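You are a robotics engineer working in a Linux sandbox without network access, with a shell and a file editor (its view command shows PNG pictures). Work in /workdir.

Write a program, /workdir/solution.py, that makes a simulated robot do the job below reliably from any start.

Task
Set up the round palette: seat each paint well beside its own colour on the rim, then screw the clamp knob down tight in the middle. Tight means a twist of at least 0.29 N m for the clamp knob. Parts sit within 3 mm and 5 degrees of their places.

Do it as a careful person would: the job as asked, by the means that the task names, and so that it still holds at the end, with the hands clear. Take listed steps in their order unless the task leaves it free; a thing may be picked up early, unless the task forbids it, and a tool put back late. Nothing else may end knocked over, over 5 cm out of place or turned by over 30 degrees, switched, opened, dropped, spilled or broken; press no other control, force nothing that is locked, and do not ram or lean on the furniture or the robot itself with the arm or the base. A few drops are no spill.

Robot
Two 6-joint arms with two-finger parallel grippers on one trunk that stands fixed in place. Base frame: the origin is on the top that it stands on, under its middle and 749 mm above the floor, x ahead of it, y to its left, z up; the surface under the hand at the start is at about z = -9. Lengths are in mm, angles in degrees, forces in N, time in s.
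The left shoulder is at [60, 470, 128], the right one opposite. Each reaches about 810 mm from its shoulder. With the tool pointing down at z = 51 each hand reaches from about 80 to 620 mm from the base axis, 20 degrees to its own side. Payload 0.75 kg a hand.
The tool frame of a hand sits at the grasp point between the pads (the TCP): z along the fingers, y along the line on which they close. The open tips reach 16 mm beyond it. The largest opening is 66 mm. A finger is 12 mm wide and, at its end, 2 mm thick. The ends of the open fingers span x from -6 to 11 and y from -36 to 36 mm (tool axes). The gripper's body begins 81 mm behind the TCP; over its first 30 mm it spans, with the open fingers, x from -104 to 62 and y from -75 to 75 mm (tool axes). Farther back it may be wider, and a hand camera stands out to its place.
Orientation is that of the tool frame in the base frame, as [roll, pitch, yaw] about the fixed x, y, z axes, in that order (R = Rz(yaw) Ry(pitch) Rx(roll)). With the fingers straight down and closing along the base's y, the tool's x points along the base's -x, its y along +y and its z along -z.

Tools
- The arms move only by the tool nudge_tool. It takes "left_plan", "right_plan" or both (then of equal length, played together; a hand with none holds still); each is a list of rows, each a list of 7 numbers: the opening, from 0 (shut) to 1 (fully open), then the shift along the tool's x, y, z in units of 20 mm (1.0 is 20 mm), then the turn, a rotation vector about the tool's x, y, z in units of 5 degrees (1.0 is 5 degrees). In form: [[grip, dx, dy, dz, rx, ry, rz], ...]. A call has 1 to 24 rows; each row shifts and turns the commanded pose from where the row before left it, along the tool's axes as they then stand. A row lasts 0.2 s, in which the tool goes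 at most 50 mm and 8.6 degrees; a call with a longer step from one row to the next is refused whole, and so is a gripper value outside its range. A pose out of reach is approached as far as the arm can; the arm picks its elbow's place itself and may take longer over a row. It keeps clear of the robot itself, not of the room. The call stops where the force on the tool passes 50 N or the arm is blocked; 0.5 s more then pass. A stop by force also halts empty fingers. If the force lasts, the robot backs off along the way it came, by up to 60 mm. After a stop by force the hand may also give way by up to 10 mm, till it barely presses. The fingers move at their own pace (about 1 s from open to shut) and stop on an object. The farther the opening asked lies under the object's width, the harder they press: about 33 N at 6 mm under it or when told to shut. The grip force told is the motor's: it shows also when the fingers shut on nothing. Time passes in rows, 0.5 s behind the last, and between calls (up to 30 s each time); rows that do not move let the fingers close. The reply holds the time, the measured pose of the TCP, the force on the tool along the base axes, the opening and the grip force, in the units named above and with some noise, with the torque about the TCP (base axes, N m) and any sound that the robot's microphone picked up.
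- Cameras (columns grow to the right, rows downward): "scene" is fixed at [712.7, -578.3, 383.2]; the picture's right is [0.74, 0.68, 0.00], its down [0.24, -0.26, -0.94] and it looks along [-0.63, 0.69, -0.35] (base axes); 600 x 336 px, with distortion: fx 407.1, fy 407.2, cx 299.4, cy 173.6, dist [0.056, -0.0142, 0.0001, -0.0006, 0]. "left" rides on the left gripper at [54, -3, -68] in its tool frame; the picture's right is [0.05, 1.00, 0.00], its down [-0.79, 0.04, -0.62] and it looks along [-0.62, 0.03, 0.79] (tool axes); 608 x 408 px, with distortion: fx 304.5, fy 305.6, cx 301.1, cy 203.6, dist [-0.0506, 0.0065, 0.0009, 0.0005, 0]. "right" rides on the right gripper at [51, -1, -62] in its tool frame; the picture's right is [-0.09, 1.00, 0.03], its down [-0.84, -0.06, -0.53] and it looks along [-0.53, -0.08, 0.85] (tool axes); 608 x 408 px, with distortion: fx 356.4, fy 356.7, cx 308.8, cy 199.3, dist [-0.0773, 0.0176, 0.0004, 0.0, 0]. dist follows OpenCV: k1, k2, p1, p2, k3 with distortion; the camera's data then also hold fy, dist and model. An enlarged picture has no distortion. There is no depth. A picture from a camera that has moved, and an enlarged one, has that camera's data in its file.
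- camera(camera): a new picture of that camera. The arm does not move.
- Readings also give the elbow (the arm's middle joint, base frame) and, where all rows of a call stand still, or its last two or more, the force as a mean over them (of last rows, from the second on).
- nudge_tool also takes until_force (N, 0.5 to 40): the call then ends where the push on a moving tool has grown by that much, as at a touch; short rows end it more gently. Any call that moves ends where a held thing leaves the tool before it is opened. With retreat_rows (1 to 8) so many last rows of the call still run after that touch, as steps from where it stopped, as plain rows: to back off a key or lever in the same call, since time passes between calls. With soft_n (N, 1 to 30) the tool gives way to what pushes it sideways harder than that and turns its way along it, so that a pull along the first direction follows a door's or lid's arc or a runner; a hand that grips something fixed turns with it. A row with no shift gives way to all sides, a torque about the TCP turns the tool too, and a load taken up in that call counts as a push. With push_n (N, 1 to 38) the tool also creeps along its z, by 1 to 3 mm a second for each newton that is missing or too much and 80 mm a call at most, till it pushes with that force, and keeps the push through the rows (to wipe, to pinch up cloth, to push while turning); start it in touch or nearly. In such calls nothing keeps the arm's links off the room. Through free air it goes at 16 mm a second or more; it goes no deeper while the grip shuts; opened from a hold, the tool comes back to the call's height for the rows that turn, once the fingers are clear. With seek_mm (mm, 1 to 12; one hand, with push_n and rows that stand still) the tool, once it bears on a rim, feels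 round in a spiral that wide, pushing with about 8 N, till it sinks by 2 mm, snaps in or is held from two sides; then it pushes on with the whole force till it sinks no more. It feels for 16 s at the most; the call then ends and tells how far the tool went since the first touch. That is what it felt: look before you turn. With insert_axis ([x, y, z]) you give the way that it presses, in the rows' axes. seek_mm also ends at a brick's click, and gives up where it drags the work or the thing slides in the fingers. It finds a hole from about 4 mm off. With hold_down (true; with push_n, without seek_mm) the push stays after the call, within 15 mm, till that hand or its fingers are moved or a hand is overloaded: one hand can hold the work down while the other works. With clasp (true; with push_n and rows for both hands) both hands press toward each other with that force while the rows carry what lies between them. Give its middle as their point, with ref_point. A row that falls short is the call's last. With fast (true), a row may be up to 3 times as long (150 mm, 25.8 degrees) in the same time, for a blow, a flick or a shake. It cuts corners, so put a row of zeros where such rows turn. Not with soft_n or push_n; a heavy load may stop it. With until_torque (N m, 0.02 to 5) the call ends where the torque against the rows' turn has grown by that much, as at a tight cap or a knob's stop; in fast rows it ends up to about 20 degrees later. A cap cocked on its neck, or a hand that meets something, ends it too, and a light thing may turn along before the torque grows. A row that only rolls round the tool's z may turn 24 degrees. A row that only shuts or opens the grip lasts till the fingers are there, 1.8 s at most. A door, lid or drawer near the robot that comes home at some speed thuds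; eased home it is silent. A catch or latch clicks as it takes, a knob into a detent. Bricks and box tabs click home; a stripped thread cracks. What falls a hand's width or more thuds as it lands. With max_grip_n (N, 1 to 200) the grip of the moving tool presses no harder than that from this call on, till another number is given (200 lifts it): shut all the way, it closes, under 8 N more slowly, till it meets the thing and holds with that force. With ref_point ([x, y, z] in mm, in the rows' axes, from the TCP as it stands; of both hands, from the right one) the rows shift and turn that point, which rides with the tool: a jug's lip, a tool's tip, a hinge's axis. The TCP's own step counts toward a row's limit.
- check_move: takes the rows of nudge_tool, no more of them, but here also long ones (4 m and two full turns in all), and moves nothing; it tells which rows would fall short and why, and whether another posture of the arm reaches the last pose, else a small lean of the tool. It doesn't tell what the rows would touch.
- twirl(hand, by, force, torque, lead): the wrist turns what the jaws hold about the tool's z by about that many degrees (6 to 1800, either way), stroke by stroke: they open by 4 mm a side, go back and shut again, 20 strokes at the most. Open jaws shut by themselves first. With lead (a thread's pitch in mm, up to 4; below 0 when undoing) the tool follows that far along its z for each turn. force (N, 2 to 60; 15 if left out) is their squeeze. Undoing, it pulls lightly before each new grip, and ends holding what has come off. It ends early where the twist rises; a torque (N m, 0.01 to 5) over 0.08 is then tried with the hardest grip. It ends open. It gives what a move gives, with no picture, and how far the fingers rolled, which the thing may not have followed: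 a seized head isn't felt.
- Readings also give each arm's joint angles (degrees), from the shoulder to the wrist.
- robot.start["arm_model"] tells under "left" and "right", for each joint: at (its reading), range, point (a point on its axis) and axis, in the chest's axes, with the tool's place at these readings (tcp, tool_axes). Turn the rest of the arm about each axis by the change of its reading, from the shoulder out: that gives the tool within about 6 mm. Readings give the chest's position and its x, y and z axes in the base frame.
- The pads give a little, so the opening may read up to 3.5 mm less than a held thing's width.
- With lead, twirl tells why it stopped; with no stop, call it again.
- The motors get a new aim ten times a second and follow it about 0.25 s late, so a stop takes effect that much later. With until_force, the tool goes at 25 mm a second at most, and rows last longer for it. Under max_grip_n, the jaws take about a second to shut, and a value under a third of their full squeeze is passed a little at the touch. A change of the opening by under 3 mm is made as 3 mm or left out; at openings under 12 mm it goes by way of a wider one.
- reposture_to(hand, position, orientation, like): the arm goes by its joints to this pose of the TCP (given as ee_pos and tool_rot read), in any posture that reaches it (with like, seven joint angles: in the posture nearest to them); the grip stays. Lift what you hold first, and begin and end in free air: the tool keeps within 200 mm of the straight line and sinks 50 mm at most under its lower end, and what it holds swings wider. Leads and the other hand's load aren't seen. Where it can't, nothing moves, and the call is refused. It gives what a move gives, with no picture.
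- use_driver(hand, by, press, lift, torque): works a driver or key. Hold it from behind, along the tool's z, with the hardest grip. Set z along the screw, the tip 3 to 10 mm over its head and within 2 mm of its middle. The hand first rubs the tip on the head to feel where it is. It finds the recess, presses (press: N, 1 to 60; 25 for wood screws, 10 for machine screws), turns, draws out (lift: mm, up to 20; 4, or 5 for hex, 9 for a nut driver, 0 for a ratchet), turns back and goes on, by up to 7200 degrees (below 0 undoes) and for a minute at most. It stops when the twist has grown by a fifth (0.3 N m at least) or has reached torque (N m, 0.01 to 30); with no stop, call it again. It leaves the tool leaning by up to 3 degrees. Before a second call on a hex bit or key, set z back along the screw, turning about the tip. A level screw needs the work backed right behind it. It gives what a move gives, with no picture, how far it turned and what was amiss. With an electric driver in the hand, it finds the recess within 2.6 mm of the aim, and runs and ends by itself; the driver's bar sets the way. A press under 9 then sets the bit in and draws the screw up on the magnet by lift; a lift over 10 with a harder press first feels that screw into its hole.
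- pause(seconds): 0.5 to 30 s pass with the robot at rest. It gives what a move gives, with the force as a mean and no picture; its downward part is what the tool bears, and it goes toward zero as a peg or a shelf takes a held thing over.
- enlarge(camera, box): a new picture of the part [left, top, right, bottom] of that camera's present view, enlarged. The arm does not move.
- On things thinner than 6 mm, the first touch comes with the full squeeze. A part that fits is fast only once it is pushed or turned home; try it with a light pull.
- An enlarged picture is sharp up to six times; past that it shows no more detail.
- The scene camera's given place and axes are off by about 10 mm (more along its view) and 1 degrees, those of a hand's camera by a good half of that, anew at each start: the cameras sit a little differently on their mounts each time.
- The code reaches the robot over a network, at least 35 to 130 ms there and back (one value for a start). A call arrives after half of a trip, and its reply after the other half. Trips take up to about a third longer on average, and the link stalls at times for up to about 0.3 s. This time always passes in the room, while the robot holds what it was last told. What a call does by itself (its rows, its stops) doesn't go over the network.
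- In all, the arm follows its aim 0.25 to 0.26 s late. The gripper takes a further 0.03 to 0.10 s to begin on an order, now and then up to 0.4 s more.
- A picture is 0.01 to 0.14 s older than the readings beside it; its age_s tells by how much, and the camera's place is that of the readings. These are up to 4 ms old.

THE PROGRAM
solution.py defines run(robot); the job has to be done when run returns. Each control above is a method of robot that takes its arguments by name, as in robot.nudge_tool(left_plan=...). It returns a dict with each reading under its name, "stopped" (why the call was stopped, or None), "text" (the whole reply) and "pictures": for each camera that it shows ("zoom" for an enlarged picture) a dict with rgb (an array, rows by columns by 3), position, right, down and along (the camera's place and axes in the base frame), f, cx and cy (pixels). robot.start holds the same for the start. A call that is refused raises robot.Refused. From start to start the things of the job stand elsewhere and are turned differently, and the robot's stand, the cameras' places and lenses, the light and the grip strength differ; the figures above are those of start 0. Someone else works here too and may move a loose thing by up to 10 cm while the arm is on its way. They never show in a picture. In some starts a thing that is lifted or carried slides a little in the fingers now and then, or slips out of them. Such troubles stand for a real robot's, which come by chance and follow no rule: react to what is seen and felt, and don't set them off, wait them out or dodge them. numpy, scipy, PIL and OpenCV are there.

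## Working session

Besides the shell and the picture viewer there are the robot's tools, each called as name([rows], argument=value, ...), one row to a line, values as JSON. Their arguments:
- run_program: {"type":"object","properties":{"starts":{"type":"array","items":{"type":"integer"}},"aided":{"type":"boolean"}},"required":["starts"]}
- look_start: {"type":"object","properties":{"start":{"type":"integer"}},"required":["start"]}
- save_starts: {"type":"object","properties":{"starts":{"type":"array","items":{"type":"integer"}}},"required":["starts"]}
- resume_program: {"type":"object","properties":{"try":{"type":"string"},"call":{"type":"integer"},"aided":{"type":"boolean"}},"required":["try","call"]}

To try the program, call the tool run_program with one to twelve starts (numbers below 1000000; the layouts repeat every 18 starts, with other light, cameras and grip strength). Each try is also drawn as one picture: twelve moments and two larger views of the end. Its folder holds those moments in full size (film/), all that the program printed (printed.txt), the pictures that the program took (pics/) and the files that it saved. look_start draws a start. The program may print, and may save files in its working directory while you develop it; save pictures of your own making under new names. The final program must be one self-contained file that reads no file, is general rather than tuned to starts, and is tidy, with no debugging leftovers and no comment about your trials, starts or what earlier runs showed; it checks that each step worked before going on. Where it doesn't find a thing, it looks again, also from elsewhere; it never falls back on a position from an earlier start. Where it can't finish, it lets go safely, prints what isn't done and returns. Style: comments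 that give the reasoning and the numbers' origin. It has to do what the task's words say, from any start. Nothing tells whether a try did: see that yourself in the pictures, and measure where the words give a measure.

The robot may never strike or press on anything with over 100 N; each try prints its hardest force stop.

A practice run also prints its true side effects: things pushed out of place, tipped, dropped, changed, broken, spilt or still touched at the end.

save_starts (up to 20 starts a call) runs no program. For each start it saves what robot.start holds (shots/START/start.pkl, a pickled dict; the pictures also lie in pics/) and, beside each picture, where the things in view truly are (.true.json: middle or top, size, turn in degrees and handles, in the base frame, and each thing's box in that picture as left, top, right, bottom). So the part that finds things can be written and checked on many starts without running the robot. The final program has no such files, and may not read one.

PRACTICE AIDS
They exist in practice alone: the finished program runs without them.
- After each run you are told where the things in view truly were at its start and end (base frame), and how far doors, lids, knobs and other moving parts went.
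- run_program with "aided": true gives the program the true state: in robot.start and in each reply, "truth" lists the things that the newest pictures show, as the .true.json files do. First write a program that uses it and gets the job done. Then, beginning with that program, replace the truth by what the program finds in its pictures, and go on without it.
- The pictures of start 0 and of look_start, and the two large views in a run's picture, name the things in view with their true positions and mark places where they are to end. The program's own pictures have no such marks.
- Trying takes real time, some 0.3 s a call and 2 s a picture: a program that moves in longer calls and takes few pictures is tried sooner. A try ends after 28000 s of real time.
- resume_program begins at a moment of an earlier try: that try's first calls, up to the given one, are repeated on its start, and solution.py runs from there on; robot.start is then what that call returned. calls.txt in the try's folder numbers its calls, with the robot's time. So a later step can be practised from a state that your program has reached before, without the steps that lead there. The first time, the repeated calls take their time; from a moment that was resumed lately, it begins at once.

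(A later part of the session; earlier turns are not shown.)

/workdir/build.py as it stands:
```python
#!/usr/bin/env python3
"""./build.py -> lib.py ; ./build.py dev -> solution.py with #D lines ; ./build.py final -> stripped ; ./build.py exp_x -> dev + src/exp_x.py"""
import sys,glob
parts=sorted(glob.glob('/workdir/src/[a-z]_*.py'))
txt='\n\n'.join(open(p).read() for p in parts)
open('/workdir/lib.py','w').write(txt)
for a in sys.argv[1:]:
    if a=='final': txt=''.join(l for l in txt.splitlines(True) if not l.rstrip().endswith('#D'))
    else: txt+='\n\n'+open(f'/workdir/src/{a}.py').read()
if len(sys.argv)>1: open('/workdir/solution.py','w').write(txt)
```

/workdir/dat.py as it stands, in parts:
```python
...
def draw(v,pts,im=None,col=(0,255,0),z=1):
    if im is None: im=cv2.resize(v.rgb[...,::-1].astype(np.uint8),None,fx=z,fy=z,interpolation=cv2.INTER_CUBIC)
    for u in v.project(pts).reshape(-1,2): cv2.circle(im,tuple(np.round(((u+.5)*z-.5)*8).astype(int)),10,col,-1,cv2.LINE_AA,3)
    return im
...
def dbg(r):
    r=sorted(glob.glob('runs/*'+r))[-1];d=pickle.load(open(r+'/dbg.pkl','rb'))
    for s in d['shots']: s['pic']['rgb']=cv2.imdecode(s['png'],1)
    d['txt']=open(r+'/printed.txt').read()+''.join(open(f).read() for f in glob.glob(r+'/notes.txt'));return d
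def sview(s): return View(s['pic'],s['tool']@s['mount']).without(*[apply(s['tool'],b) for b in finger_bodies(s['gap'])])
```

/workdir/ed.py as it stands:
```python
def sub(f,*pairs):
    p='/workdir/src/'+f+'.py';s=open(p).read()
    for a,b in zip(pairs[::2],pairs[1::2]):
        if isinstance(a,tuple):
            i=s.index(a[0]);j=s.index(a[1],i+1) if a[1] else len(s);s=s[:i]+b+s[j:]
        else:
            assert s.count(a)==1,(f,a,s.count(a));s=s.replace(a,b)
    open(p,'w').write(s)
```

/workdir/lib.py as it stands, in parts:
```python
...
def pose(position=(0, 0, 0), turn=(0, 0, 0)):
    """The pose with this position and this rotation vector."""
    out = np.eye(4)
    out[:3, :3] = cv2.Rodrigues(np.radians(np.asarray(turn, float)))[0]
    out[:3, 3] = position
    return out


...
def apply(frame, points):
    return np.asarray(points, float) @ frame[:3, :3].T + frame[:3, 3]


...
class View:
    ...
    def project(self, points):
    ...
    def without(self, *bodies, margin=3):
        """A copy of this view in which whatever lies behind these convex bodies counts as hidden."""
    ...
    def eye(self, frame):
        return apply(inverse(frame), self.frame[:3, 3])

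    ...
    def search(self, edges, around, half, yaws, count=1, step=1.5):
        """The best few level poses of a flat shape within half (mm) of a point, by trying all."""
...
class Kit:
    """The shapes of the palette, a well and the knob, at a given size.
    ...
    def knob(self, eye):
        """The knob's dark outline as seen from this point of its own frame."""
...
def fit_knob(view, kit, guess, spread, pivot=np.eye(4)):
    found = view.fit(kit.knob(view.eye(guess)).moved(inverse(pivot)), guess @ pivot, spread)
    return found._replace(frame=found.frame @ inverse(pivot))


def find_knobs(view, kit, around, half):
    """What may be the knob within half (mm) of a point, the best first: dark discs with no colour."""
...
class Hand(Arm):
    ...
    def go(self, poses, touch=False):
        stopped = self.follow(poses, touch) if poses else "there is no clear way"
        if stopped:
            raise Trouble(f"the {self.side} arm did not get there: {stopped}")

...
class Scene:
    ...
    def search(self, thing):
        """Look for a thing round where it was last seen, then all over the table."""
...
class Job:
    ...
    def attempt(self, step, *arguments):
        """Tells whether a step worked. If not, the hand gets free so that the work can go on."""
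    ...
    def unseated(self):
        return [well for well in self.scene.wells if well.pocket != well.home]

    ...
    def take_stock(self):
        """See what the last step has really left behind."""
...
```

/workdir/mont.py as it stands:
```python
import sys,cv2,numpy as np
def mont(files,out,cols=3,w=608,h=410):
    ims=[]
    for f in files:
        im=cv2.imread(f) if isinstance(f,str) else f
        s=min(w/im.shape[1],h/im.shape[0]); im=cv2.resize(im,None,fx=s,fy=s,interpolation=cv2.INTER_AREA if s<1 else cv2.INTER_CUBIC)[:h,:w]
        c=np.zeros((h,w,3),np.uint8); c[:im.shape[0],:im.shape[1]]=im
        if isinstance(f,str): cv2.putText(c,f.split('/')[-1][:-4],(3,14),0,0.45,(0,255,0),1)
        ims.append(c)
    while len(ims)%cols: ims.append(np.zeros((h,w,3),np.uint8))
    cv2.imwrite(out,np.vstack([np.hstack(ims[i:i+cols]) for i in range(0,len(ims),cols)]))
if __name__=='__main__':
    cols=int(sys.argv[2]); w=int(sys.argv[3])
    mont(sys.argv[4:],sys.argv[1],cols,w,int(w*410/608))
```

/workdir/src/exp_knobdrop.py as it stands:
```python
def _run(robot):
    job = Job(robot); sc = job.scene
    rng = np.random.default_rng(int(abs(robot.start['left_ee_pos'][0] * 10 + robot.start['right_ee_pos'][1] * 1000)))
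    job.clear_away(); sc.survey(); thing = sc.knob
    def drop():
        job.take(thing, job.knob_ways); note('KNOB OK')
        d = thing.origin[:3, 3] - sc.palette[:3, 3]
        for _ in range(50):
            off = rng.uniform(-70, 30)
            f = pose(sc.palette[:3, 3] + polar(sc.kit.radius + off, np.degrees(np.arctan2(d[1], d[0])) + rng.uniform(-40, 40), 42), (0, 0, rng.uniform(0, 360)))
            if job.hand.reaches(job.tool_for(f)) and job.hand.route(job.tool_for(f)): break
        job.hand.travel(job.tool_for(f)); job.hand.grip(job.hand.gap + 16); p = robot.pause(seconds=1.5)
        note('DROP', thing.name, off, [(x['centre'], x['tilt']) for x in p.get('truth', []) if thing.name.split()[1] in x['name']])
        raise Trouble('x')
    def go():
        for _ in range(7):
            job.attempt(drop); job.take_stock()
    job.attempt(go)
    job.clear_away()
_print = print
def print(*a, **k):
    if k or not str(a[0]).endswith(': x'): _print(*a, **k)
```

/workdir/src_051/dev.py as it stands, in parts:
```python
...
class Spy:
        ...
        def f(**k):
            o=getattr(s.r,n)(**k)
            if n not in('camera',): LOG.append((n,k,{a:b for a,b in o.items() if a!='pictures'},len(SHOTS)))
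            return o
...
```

```bash
cd /workdir && for s in 36 47 48; do grep -h "DROP" runs/054_start$s/notes.txt | cut -c1-120; tac runs/054_start$s/notes.txt | sed '/DROP/q' | tac | grep "spot\|==\|TROUB" | head -9 | cut -c1-110; echo; done
```

```text
[20] DROP the clamp knob -64.24 [([242.0, -9.0, 25.0], 2)]
[32] DROP the clamp knob -11.56 [([222.0, -39.0, 26.0], 0)]
[37] DROP the clamp knob -45.73 [([240.0, -8.0, 26.0], 1)]
[44] DROP the clamp knob -63.58 [([282.0, -13.0, 25.0], 2)]
[44] TROUBLE x
[45]   spot the clamp knob [ -3.4 -13.8 -42.6  10.8  -5.0 -39.8] 0.79 1.00 3
[46] == the clamp knob right 0.20 [ 1.0  1.7 26.0] lean 0.00 pocket None spare 125.43 46.76
[48]   spot the clamp knob [ 0.1 -0.8  2.4 -8.7  0.8  0.1] 0.81 1.00 2
[48] == the clamp knob left 0.19 [ 1.0 -1.7 26.0] lean 0.00 pocket None spare 59.91 99.16
[52]   spot the clamp knob [ 0.7 -0.7  1.1 35.8  9.1 -4.3] 0.75 1.00 3
[52] == the clamp knob right 1.43 [-1.0  1.7 26.0] lean 0.00 pocket None spare 191.18 46.74
[54]   spot the clamp knob [  0.1  -0.6  -3.3 -29.1 -14.0   7.0] 0.86 1.00 3
[54] == the clamp knob right 1.24 [-1.7  1.0 26.0] lean 0.00 pocket None spare 118.56 46.76

[20] DROP the clamp knob -6.61 [([134.0, -84.0, 6.0], 180)]
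[20] TROUBLE x
[22]   spot the clamp knob [-26.5 -52.4 -38.1  -1.0   3.0   4.7] 0.87 0.90 1
[23] == the clamp knob right 8.62 [ 1.0  1.7 26.5] lean 0.00 pocket None spare 191.11 39.81
[24]   spot the clamp knob [-2.7 -1.3 -0.0  0.2 -0.0  0.0] 0.92 0.85 3
[25]   spot the clamp knob [-0.1  0.1 -0.9 -0.2  0.3  0.0] 0.93 1.00 6
[25] TROUBLE the fingers shut to 0.0 mm, not on the clamp knob
[26] == the clamp knob right 9.36 [-1.7  1.0 26.5] lean 0.00 pocket None spare 194.38 39.74
[27]   spot the clamp knob [ 0.9  0.3  1.0 -0.1 -0.2  0.0] 0.88 0.90 5
[28]   spot the clamp knob [-0.4 -0.2 -1.1  0.5  0.4 -0.5] 0.90 1.00 2

[27] DROP the clamp knob -51.82 [([236.0, -49.0, 31.0], 10)]
[27] TROUBLE x
[28]   spot the clamp knob [  1.5 -14.5 -35.6  36.1   3.9  67.5] 0.75 1.00 3
[29] == the clamp knob right 0.47 [ 1.0  1.7 26.8] lean 0.00 pocket None spare 257.88 90.71
[31]   spot the clamp knob [ -1.1  -1.0  -1.9 -18.8  16.8  -3.2] 0.72 1.00 3
[31] == the clamp knob right 0.85 [-1.0  1.7 26.8] lean 0.00 pocket None spare 165.22 90.68
[32]   spot the clamp knob [ 0.6  1.5 -3.2 -0.1 -0.1 -0.0] 0.76 0.76 1
[34]   spot the clamp knob [-0.7 -1.7  3.5 -0.2  0.1  0.1] 0.72 1.00 3
[34] == the clamp knob right 1.23 [ 2.0  0.0 26.8] lean 0.00 pocket None spare 164.55 90.79
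[36]   spot the clamp knob [  0.4   0.5   1.1  21.9 -21.0   2.9] 0.75 1.00 3
```

```bash
cd /workdir && python3 - <<'E'
from ed import sub
sub('exp_knobdrop','''    def go():
''','''    def go():
        while sc.unseated():
            job.attempt(job.move_well); job.take_stock()
''','rng.uniform(-70, 30)','rng.uniform(-90, -20)','range(7)','range(6)')
E
./build.py dev exp_knobdrop
```

```text
(no output)
```

run_program(starts=[36,47,50], aided=true)

```text
start 36: the program crashed; ended at 84 s after 62 calls; force stops 0; side effects: none; picture: runs/055_start36/film.png
truly, at the start (base frame, mm): round palette middle [266.0, 30.0, 15.0], turned -66.0 degrees; scarlet paint well middle [229.0, -157.0, 8.0], turned -90.0 degrees; gamboge paint well middle [318.0, -206.0, 8.0], turned 156.0 degrees; lemon yellow paint well middle [501.0, -93.0, 2.0], turned -92.0 degrees; phthalo blue paint well middle [206.0, 241.0, 8.0], turned 118.0 degrees; ultramarine paint well middle [260.0, 355.0, 8.0], turned 80.0 degrees; permanent rose paint well middle [353.0, 254.0, 8.0], turned 9.0 degrees; clamp knob middle [224.0, -239.0, 9.0], turned 128.0 degrees; knob tray middle [307.0, -181.0, -2.0], turned -78.0 degrees; well tray middle [266.0, 299.0, -2.0], turned -77.0 degrees
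truly, at the end (base frame, mm): round palette middle [266.0, 30.0, 15.0], turned -66.0 degrees; scarlet paint well middle [229.0, -157.0, 8.0], turned -90.0 degrees; gamboge paint well middle [318.0, -206.0, 8.0], turned 156.0 degrees; lemon yellow paint well middle [501.0, -93.0, 2.0], turned -92.0 degrees; phthalo blue paint well middle [206.0, 241.0, 8.0], turned 118.0 degrees; ultramarine paint well middle [260.0, 355.0, 8.0], turned 80.0 degrees; permanent rose paint well middle [353.0, 254.0, 8.0], turned 9.0 degrees; clamp knob middle [224.0, -239.0, 9.0], turned 128.0 degrees; knob tray middle [307.0, -181.0, -2.0], turned -78.0 degrees; well tray middle [266.0, 299.0, -2.0], turned -77.0 degrees
Traceback (most recent call last):
  File "solution.py", line 1934, in run
    try: _run(Spy(robot))
         ~~~~^^^^^^^^^^^^
  File "solution.py", line 1962, in _run
    job.attempt(go)
    ~~~~~~~~~~~^^^^
  File "solution.py", line 1391, in attempt
    step(*arguments)
    ~~~~^^^^^^^^^^^^
  File "solution.py", line 1958, in go
    while sc.unseated():
          ^^^^^^^^^^^
AttributeError: 'Scene' object has no attribute 'unseated'. Did you mean: 'seated'?

start 47: the program crashed; ended at 82 s after 62 calls; force stops 0; side effects: none; picture: runs/055_start47/film.png
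truly, at the start (base frame, mm): round palette middle [213.0, 54.0, 19.0], turned -85.0 degrees; scarlet paint well middle [253.0, 308.0, 11.0], turned 167.0 degrees; gamboge paint well middle [320.0, 235.0, 11.0], turned -95.0 degrees; lemon yellow paint well middle [294.0, -181.0, 11.0], turned -64.0 degrees; phthalo blue paint well middle [173.0, -152.0, 11.0], turned 59.0 degrees; ultramarine paint well middle [218.0, 227.0, 11.0], turned -22.0 degrees; permanent rose paint well middle [244.0, -249.0, 11.0], turned 59.0 degrees; clamp knob middle [161.0, -244.0, 12.0], turned -62.0 degrees; knob tray middle [235.0, -201.0, 0.0], turned -88.0 degrees; well tray middle [261.0, 276.0, 0.0], turned -86.0 degrees
truly, at the end (base frame, mm): round palette middle [213.0, 54.0, 19.0], turned -85.0 degrees; scarlet paint well middle [253.0, 308.0, 11.0], turned 167.0 degrees; gamboge paint well middle [320.0, 235.0, 11.0], turned -95.0 degrees; lemon yellow paint well middle [294.0, -181.0, 11.0], turned -64.0 degrees; phthalo blue paint well middle [173.0, -152.0, 11.0], turned 59.0 degrees; ultramarine paint well middle [218.0, 227.0, 11.0], turned -22.0 degrees; permanent rose paint well middle [244.0, -249.0, 11.0], turned 59.0 degrees; clamp knob middle [161.0, -244.0, 12.0], turned -62.0 degrees; well tray middle [261.0, 276.0, 0.0], turned -86.0 degrees; knob tray middle [235.0, -201.0, 0.0], turned -88.0 degrees; sample pan tin middle [143.0, -646.0, 3.0], turned 3.0 degrees
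Traceback (most recent call last):
  File "solution.py", line 1934, in run
    try: _run(Spy(robot))
         ~~~~^^^^^^^^^^^^
  File "solution.py", line 1962, in _run
    job.attempt(go)
    ~~~~~~~~~~~^^^^
  File "solution.py", line 1391, in attempt
    step(*arguments)
    ~~~~^^^^^^^^^^^^
  File "solution.py", line 1958, in go
    while sc.unseated():
          ^^^^^^^^^^^
AttributeError: 'Scene' object has no attribute 'unseated'. Did you mean: 'seated'?

start 50: the program crashed; ended at 85 s after 62 calls; force stops 0; side effects: none; picture: runs/055_start50/film.png
truly, at the start (base frame, mm): round palette middle [251.0, 27.0, 17.0], turned -84.0 degrees; scarlet paint well middle [294.0, -247.0, 8.0], turned -99.0 degrees; gamboge paint well middle [277.0, 336.0, 8.0], turned 15.0 degrees; lemon yellow paint well middle [197.0, 232.0, 8.0], turned 1.0 degrees; phthalo blue paint well middle [489.0, 75.0, 3.0], turned -103.0 degrees; ultramarine paint well middle [402.0, -166.0, 8.0], turned -168.0 degrees; permanent rose paint well middle [263.0, -166.0, 8.0], turned -180.0 degrees; clamp knob middle [244.0, -355.0, 3.0], turned -173.0 degrees; knob tray middle [322.0, -201.0, -3.0], turned -91.0 degrees; well tray middle [264.0, 282.0, -3.0], turned -86.0 degrees
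truly, at the end (base frame, mm): round palette middle [251.0, 27.0, 17.0], turned -84.0 degrees; scarlet paint well middle [294.0, -247.0, 8.0], turned -99.0 degrees; gamboge paint well middle [277.0, 336.0, 8.0], turned 15.0 degrees; lemon yellow paint well middle [197.0, 232.0, 8.0], turned 1.0 degrees; phthalo blue paint well middle [489.0, 75.0, 3.0], turned -103.0 degrees; ultramarine paint well middle [402.0, -166.0, 8.0], turned -168.0 degrees; permanent rose paint well middle [263.0, -166.0, 8.0], turned -180.0 degrees; clamp knob middle [244.0, -355.0, 3.0], turned -173.0 degrees; knob tray middle [322.0, -201.0, -3.0], turned -91.0 degrees; well tray middle [264.0, 282.0, -3.0], turned -86.0 degrees
Traceback (most recent call last):
  File "solution.py", line 1934, in run
    try: _run(Spy(robot))
         ~~~~^^^^^^^^^^^^
  File "solution.py", line 1962, in _run
    job.attempt(go)
    ~~~~~~~~~~~^^^^
  File "solution.py", line 1391, in attempt
    step(*arguments)
    ~~~~^^^^^^^^^^^^
  File "solution.py", line 1958, in go
    while sc.unseated():
          ^^^^^^^^^^^
AttributeError: 'Scene' object has no attribute 'unseated'. Did you mean: 'seated'?
```

```bash
cd /workdir && sed -i 's/sc.unseated/job.unseated/' src/exp_knobdrop.py && ./build.py dev exp_knobdrop
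```

```text
(no output)
```

run_program(starts=[36,47,50], aided=true)

```text
start 36: the program ran to its end; ended at 1513 s after 916 calls; force stops 0; side effects: none; picture: runs/056_start36/film.png
truly, at the start (base frame, mm): round palette middle [266.0, 30.0, 15.0], turned -66.0 degrees; scarlet paint well middle [229.0, -157.0, 8.0], turned -90.0 degrees; gamboge paint well middle [318.0, -206.0, 8.0], turned 156.0 degrees; lemon yellow paint well middle [501.0, -93.0, 2.0], turned -92.0 degrees; phthalo blue paint well middle [206.0, 241.0, 8.0], turned 118.0 degrees; ultramarine paint well middle [260.0, 355.0, 8.0], turned 80.0 degrees; permanent rose paint well middle [353.0, 254.0, 8.0], turned 9.0 degrees; clamp knob middle [224.0, -239.0, 9.0], turned 128.0 degrees; knob tray middle [307.0, -181.0, -2.0], turned -78.0 degrees; well tray middle [266.0, 299.0, -2.0], turned -77.0 degrees
truly, at the end (base frame, mm): round palette middle [266.0, 29.0, 15.0], turned -65.0 degrees; scarlet paint well middle [310.0, 25.0, 18.0], turned -95.0 degrees; gamboge paint well middle [284.0, -10.0, 18.0], turned -155.0 degrees; lemon yellow paint well middle [241.0, -7.0, 18.0], turned 146.0 degrees; phthalo blue paint well middle [223.0, 33.0, 18.0], turned 86.0 degrees; ultramarine paint well middle [248.0, 67.0, 18.0], turned 25.0 degrees; permanent rose paint well middle [292.0, 65.0, 18.0], turned -36.0 degrees; clamp knob middle [248.0, 3.0, 40.0], turned 50.0 degrees; well tray middle [266.0, 299.0, -2.0], turned -77.0 degrees; knob tray middle [307.0, -181.0, -2.0], turned -78.0 degrees; sample pan tin middle [281.0, -733.0, 26.0], turned 74.0 degrees
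Setback: the lemon yellow well does not sit flat in its pocket
Setback: neither hand can bring the clamp knob from [274.0  15.0] to its place
Setback: neither hand can bring the clamp knob from [275.0  16.0] to its place
Setback: neither hand can bring the clamp knob from [-56.0  52.0] to its place
Setback: neither hand can bring the clamp knob from [-58.0  52.0] to its place
Setback: neither hand can bring the clamp knob from [-52.0  49.0] to its place
Setback: the clamp knob is nowhere to be seen, or upside down

start 47: the program ran to its end; ended at 948 s after 599 calls; force stops 0; side effects: none; picture: runs/056_start47/film.png
truly, at the start (base frame, mm): round palette middle [213.0, 54.0, 19.0], turned -85.0 degrees; scarlet paint well middle [253.0, 308.0, 11.0], turned 167.0 degrees; gamboge paint well middle [320.0, 235.0, 11.0], turned -95.0 degrees; lemon yellow paint well middle [294.0, -181.0, 11.0], turned -64.0 degrees; phthalo blue paint well middle [173.0, -152.0, 11.0], turned 59.0 degrees; ultramarine paint well middle [218.0, 227.0, 11.0], turned -22.0 degrees; permanent rose paint well middle [244.0, -249.0, 11.0], turned 59.0 degrees; clamp knob middle [161.0, -244.0, 12.0], turned -62.0 degrees; knob tray middle [235.0, -201.0, 0.0], turned -88.0 degrees; well tray middle [261.0, 276.0, 0.0], turned -86.0 degrees
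truly, at the end (base frame, mm): round palette middle [213.0, 54.0, 19.0], turned -85.0 degrees; scarlet paint well middle [254.0, 35.0, 22.0], turned -115.0 degrees; gamboge paint well middle [216.0, 9.0, 22.0], turned -175.0 degrees; lemon yellow paint well middle [176.0, 29.0, 22.0], turned 125.0 degrees; phthalo blue paint well middle [171.0, 73.0, 22.0], turned 65.0 degrees; ultramarine paint well middle [209.0, 99.0, 22.0], turned 4.0 degrees; permanent rose paint well middle [250.0, 80.0, 22.0], turned -55.0 degrees; clamp knob middle [221.0, 17.0, 45.0], turned 96.0 degrees; well tray middle [261.0, 276.0, 0.0], turned -86.0 degrees; knob tray middle [235.0, -201.0, 0.0], turned -88.0 degrees; sample pan tin middle [143.0, -646.0, 3.0], turned 3.0 degrees
Setback: the clamp knob was elsewhere each time that the hand got there
Setback: the gamboge well does not sit flat in its pocket

start 50: the program ran to its end; ended at 1091 s after 620 calls; force stops 0; side effects: none; picture: runs/056_start50/film.png
truly, at the start (base frame, mm): round palette middle [251.0, 27.0, 17.0], turned -84.0 degrees; scarlet paint well middle [294.0, -247.0, 8.0], turned -99.0 degrees; gamboge paint well middle [277.0, 336.0, 8.0], turned 15.0 degrees; lemon yellow paint well middle [197.0, 232.0, 8.0], turned 1.0 degrees; phthalo blue paint well middle [489.0, 75.0, 3.0], turned -103.0 degrees; ultramarine paint well middle [402.0, -166.0, 8.0], turned -168.0 degrees; permanent rose paint well middle [263.0, -166.0, 8.0], turned -180.0 degrees; clamp knob middle [244.0, -355.0, 3.0], turned -173.0 degrees; knob tray middle [322.0, -201.0, -3.0], turned -91.0 degrees; well tray middle [264.0, 282.0, -3.0], turned -86.0 degrees
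truly, at the end (base frame, mm): round palette middle [251.0, 26.0, 17.0], turned -84.0 degrees; scarlet paint well middle [295.0, 7.0, 20.0], turned -114.0 degrees; gamboge paint well middle [257.0, -22.0, 20.0], turned -173.0 degrees; lemon yellow paint well middle [213.0, -2.0, 20.0], turned 126.0 degrees; phthalo blue paint well middle [209.0, 45.0, 20.0], turned 66.0 degrees; ultramarine paint well middle [247.0, 74.0, 20.0], turned 6.0 degrees; permanent rose paint well middle [290.0, 55.0, 20.0], turned -54.0 degrees; clamp knob middle [272.0, -17.0, 44.0], turned -4.0 degrees; well tray middle [264.0, 282.0, -3.0], turned -86.0 degrees; knob tray middle [322.0, -201.0, -3.0], turned -91.0 degrees; sample pan tin middle [211.0, -725.0, 0.0], turned 0.0 degrees
Setback: the gamboge well was elsewhere each time that the hand got there
Setback: neither hand can bring the clamp knob from [-36.0  51.0] to its place
Setback: the clamp knob is nowhere to be seen, or upside down
```

```bash
cd /workdir && for s in 36 47 50; do echo $s; grep -h "DROP\|spot the clamp\|KNOB OK\|TROUBLE [a-w]" runs/056_start$s/notes.txt | sed -n '/DROP/,$p' | sed 's/the clamp knob//; s/  */ /g' | cut -c1-70 | head -22 | tr '\n' ';' ; echo; done; grep -h "gamboge" runs/056_start50/notes.txt | grep -v SITS | head -8 | cut -c1-120
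```

```text
36
[96] DROP -85.97 [([248.0, 3.0, 40.0], 0)];[124] spot [ 8.6 12.1 -58.3 1.0 0.8 77.2] 0.61 0.82 1;[126] TROUBLE neither hand can bring from [274.0 15.0] to its place;[154] spot [ 1.2 1.0 1.8 0.1 -0.0 -0.0] 0.60 0.81 1;[155] TROUBLE neither hand can bring from [275.0 16.0] to its place;[183] spot [-331.4 35.1 -3.3 0.1 0.0 -0.0] 0.57 1.00 2;[184] TROUBLE neither hand can bring from [-56.0 52.0] to its place;[208] spot [-1.2 0.3 -0.2 0.1 -0.0 0.0] 0.57 1.00 1;[209] TROUBLE neither hand can bring from [-58.0 52.0] to its place;[233] spot [ 5.6 -2.9 3.5 0.2 0.2 -0.0] 0.56 1.00 5;[234] TROUBLE neither hand can bring from [-52.0 49.0] to its place;[259] TROUBLE is nowhere to be seen, or upside down;
47
[81] DROP -45.62 [([187.0, 3.0, 45.0], 0)];[82] spot [ -1.0 3.1 -17.2 40.9 -12.0 8.2] 0.94 1.00 2;[85] spot [-0.2 0.3 -0.0 -2.2 -0.4 -0.1] 0.97 1.00 2;[87] spot [ 0.1 -0.2 0.2 -1.3 -1.1 -0.0] 0.97 1.00 3;[89] spot [ 0.0 0.2 -0.1 2.1 3.3 -7.4] 0.96 1.00 3;[91] spot [ 0.0 -0.0 -0.0 -0.9 0.2 0.1] 0.96 1.00 3;[93] spot [ 0.1 0.0 -0.2 -0.1 -2.7 7.3] 0.94 1.00 2;[93] TROUBLE was elsewhere each time that the hand got there;[96] spot [ 0.1 0.0 0.3 0.6 1.5 -7.3] 0.96 1.00 3;[98] spot [-0.3 -0.2 -0.3 0.1 -1.0 7.4] 0.99 1.00 2;[100] spot [ 0.2 0.1 -0.1 -1.1 0.5 -0.1] 0.99 1.00 3;[102] spot [ 0.6 1.5 -0.2 -34.0 12.3 -3.1] 0.96 1.00 1;[103] spot [-0.3 -1.0 -0.9 1.1 0.5 -0.0] 0.94 1.00 1;[104] spot [ 0.1 0.0 -0.8 0.6 0.1 -0.1] 0.92 1.00 1;[105] KNOB OK;[105] DROP -27.39 [([256.0, -63.0, 6.0], 0)];[106] spot [ -6.8 52.9 -63.9 -0.7 -0.1 167.2] 0.74 1.00 1;[108] spot [-0.0 -3.2 -1.5 0.1 -0.1 -0.0] 1.00 1.00 5;[109] spot [-0.1 -0.2 -0.5 -0.2 -0.2 -0.0] 1.00 1.00 6;[110] KNOB OK;[110] DROP -75.99 [([210.0, 26.0, 50.0], 15)];[111] spot [ 2.4 -1.7 -18.9 17.8 -20.9 -12.4] 0.89 1.00 1;
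50
[91] DROP -54.72 [([243.0, -26.0, 44.0], 0)];[92] spot [ -7.2 -13.6 -14.2 14.7 -27.5 -28.7] 0.99 1.00 3;[95] spot [-0.2 0.0 0.6 11.7 -2.5 -3.1] 0.97 1.00 3;[97] spot [ -0.1 -0.6 0.6 -31.5 24.8 0.1] 0.97 1.00 3;[98] spot [ 0.1 0.5 0.1 -0.0 -0.1 -0.0] 1.00 1.00 1;[99] spot [-0.3 0.1 -1.2 0.2 -0.1 0.0] 1.00 0.94 1;[100] KNOB OK;[100] DROP -54.35 [([272.0, -17.0, 44.0], 0)];[103] spot [ -4.2 -2.4 -20.3 -6.7 -23.5 171.2] 0.72 1.00 2;[112] spot [ 0.2 -0.0 0.1 0.5 -1.6 0.1] 0.71 1.00 2;[141] spot [-319.9 80.1 -39.2 15.5 -1.8 0.2] 0.55 1.00 1;[141] TROUBLE neither hand can bring from [-36.0 51.0] to its place;[166] TROUBLE is nowhere to be seen, or upside down;
[49] == the gamboge well left 6.97 [25.2 -3.3  8.4] lean 0.00 pocket 5 spare 337.34 36.18
[51]   spot the gamboge well [ -0.1   0.7  -0.8 -15.4   7.2   0.7] 0.97 0.99 2
[51] == the gamboge well left 8.82 [25.2  3.3  8.4] lean 0.00 pocket 5 spare 399.39 34.59
[52]   spot the gamboge well [-0.2 -0.8  3.6 14.8 -7.3 -0.8] 0.98 0.80 1
[52] == the gamboge well left 26.29 [25.2 -3.0 10.4] lean 22.00 pocket 5 spare 284.98 52.30
[54]   spot the gamboge well [ -0.4   0.0  -3.4 -14.8   6.7   0.6] 0.99 0.97 2
[54] == the gamboge well left 27.19 [25.2 -3.3  8.4] lean 0.00 pocket 5 spare 392.10 36.18
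[56]   spot the gamboge well [ 0.1  0.1  0.1 -0.0 -0.5 -0.0] 0.98 0.98 2
```

```bash
cd /workdir && cat > /tmp/t4.py <<'E'
import sys,time,re;sys.path.insert(0,'/workdir')
from dat import *
import lib;lib.mark=lib.note=lambda *a:0
def get(run):
    d=dbg(run);m=re.search(r'calibrated \d+ \[(.*?)\] ([\d.]+)',d['txt']);kit=Kit(float(m[2])/190);v=np.array(m[1].split(),float)
    return d,kit,pose(v[:3],v[3:])
if __name__=='__main__':
    d,kit,pal=get('056_start50')
    v=sview(d['shots'][50]);w=v.without(apply(pal,kit.ring.points));print('clear',v.clear.mean(),w.clear.mean())
    ims=[]
    for run,c,ii in (('056_start36',[248,3,34],(97,98,99)),('056_start50',[272,-17,38],(101,102,103))):
        d,kit,pal=get(run)
        for i in ii:
            v=sview(d['shots'][i]);f=fit_knob(v,kit,pose(c),(6,6,4,.7,.7,.1));f=fit_knob(v,kit,f.frame,(6,6,4,.7,.7,.1));print(i,f.frame[:3,3],f.support,f.shown,len(find_knobs(v,kit,np.array(c,float),18)))
            im=draw(v,apply(f.frame,kit.knob(v.eye(f.frame)).points)[::2],z=2);ims.append(cv2.getRectSubPix(im,(220,220),tuple(map(float,v.project(f.frame[:3,3])*2))))
    cv2.imwrite('/tmp/m.png',np.hstack(ims))
E
./build.py; python3 /tmp/t4.py
```

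```text
clear 0.47078173374613 0.055219620743034055
97 [247.84   1.95  30.86] 0.8333333333333334 1.0 1
98 [249.75   2.51  31.41] 0.8524590163934426 1.0 0
99 [251.16   6.29  40.29] 0.38028169014084506 1.0 0
101 [272.47 -16.18  36.53] 0.20833333333333334 1.0 1
102 [271.98 -13.89  34.73] 0.2459016393442623 1.0 1
103 [269.15 -19.66  31.84] 0.38095238095238093 1.0 1
```

View /tmp/m.png

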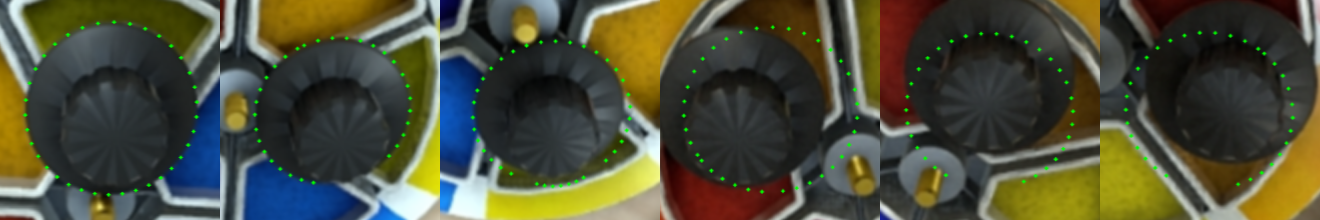

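```bash
cd /workdir && grep -n "without" -r src/ && grep -n "def spot" -A60 src/h_scene.py
```

```text
src/c_view.py:93:    def without(self, *bodies, margin=3):
src/a_head.py:85:    """The same place and yaw, without the tilt."""
src/h_scene.py:126:    def without_loose(self, view):
src/h_scene.py:128:        return view.without(*(apply(thing.frame, thing.body) for thing in self.things if thing not in self.seated()
src/h_scene.py:133:        kit, seated, view = self.kit, self.seated(), self.without_loose(view)
src/h_scene.py:137:            bare = view.without(*(apply(guess @ seat, kit.well_body) for seat in seats))
src/h_scene.py:192:            view = view.without(apply(self.palette, self.kit.ring.points))
src/f_hand.py:28:        return View(shot.picture, tool @ self.mount).without(*(apply(tool, b) for b in finger_bodies(shot.gap)))
src/b_arm.py:266:        """Take back any push or twist without moving, in steps that fit into a row."""
src/i_job.py:285:        seat, view = self.scene.seat(well.pocket), self.scene.without_loose(view)
src/i_job.py:461:                raise Trouble("the knob turns without going down")
189:    def spot(self, thing, view):
190-        """Bring a thing's pose up to date, if it shows in its old place or level within 14 cm of it."""
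191-        if thing.frame[2, 3] < self.palette[2, 3]:      # the rim may hide a part of it
192-            view = view.without(apply(self.palette, self.kit.ring.points))
193-        fits = thing.find(view, np.r_[thing.frame[:2, 3], self.table + TRAY / 2 + thing.height], 140)
194-        in_place = thing.fit(view, thing.frame, (6, 6, 4, 1, 1, 4))
195-        rivals = [found.support for found in fits if distance(found.frame, in_place.frame) < 20]
196-        if in_place.support > max(rivals, default=0.7) - 0.03 and in_place.shown > 0.5:
197-            fits.insert(0, in_place)
198-        return self.adopt(thing, fits)
199-
200-    def search(self, thing):
201-        """Look for a thing round where it was last seen, then all over the table."""
202-        place, views = np.r_[thing.frame[:2, 3], self.table + thing.height], []
203-        for view in self.views_of(place, 150, 20):
204-            if self.adopt(thing, best_first(find_askew(view, thing, place, 160))):
205-                return
206-            views.append(view)
207-        if thing in self.wells and self.see_toppled(thing, views):
208-            return
209-        views = [hand.view(shot) for hand in self.hands for shot in self.tour(hand, SURVEY + SECOND_SURVEY)]
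210-        fits = [found for view in views for found in thing.find(view, self.ground(view) + [0, 0, thing.height], 330)]
211-        if not self.adopt(thing, best_first(fits)):
212-            raise Trouble(f"{thing.name} is nowhere to be seen, or upside down")
213-
214-    def see_toppled(self, well, views):
215-        """Whether the views show this well on its side. Its paint, seen aslant, then tells the open face."""
216-        def paint(face):
217-            tints = (well_tint(view, self.kit, face.frame) for view in aslant if view.eye(face.frame)[2] > 60)
218-            return max((abs(colour) for colour in tints if well.hue_error(colour) < 25), default=0)
219-
220-        around = np.r_[well.frame[:2, 3], self.table]
221-        fits = [(found, 0) for view in views for found in find_toppled(view, self.kit, around, 160)]
222-        for found, _ in distinct(fits)[:3]:
223-            aslant = list(self.views_of(found.frame[:3, 3], 90, 100))
224-            faces = [found, found._replace(frame=found.frame @ shift(z=-well.height) @ turn(x=180))]
225-            note("  toppled", found.frame[:3, 3], found.frame[:3, 2] * 10, found.support, *map(paint, faces))  #D
226-            face = max(faces, key=paint)
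227-            if paint(face) > 0.45 and self.adopt(well, [face]):     # the table's light tints even the white base
228-                return True
229-        return False
230-
231-    def obstacles(self, thing):
232-        """Points along the tops of all the other things."""
233-        rim = polar(np.array([[0.77], [0.88], [1]]) * self.kit.radius, np.arange(0, 360, 4)).reshape(-1, 3)
234-        return np.concatenate([apply(other.frame, other.outline) for other in self.things if other is not thing]
235-                              + [apply(self.palette, rim), [self.stud()]])
```

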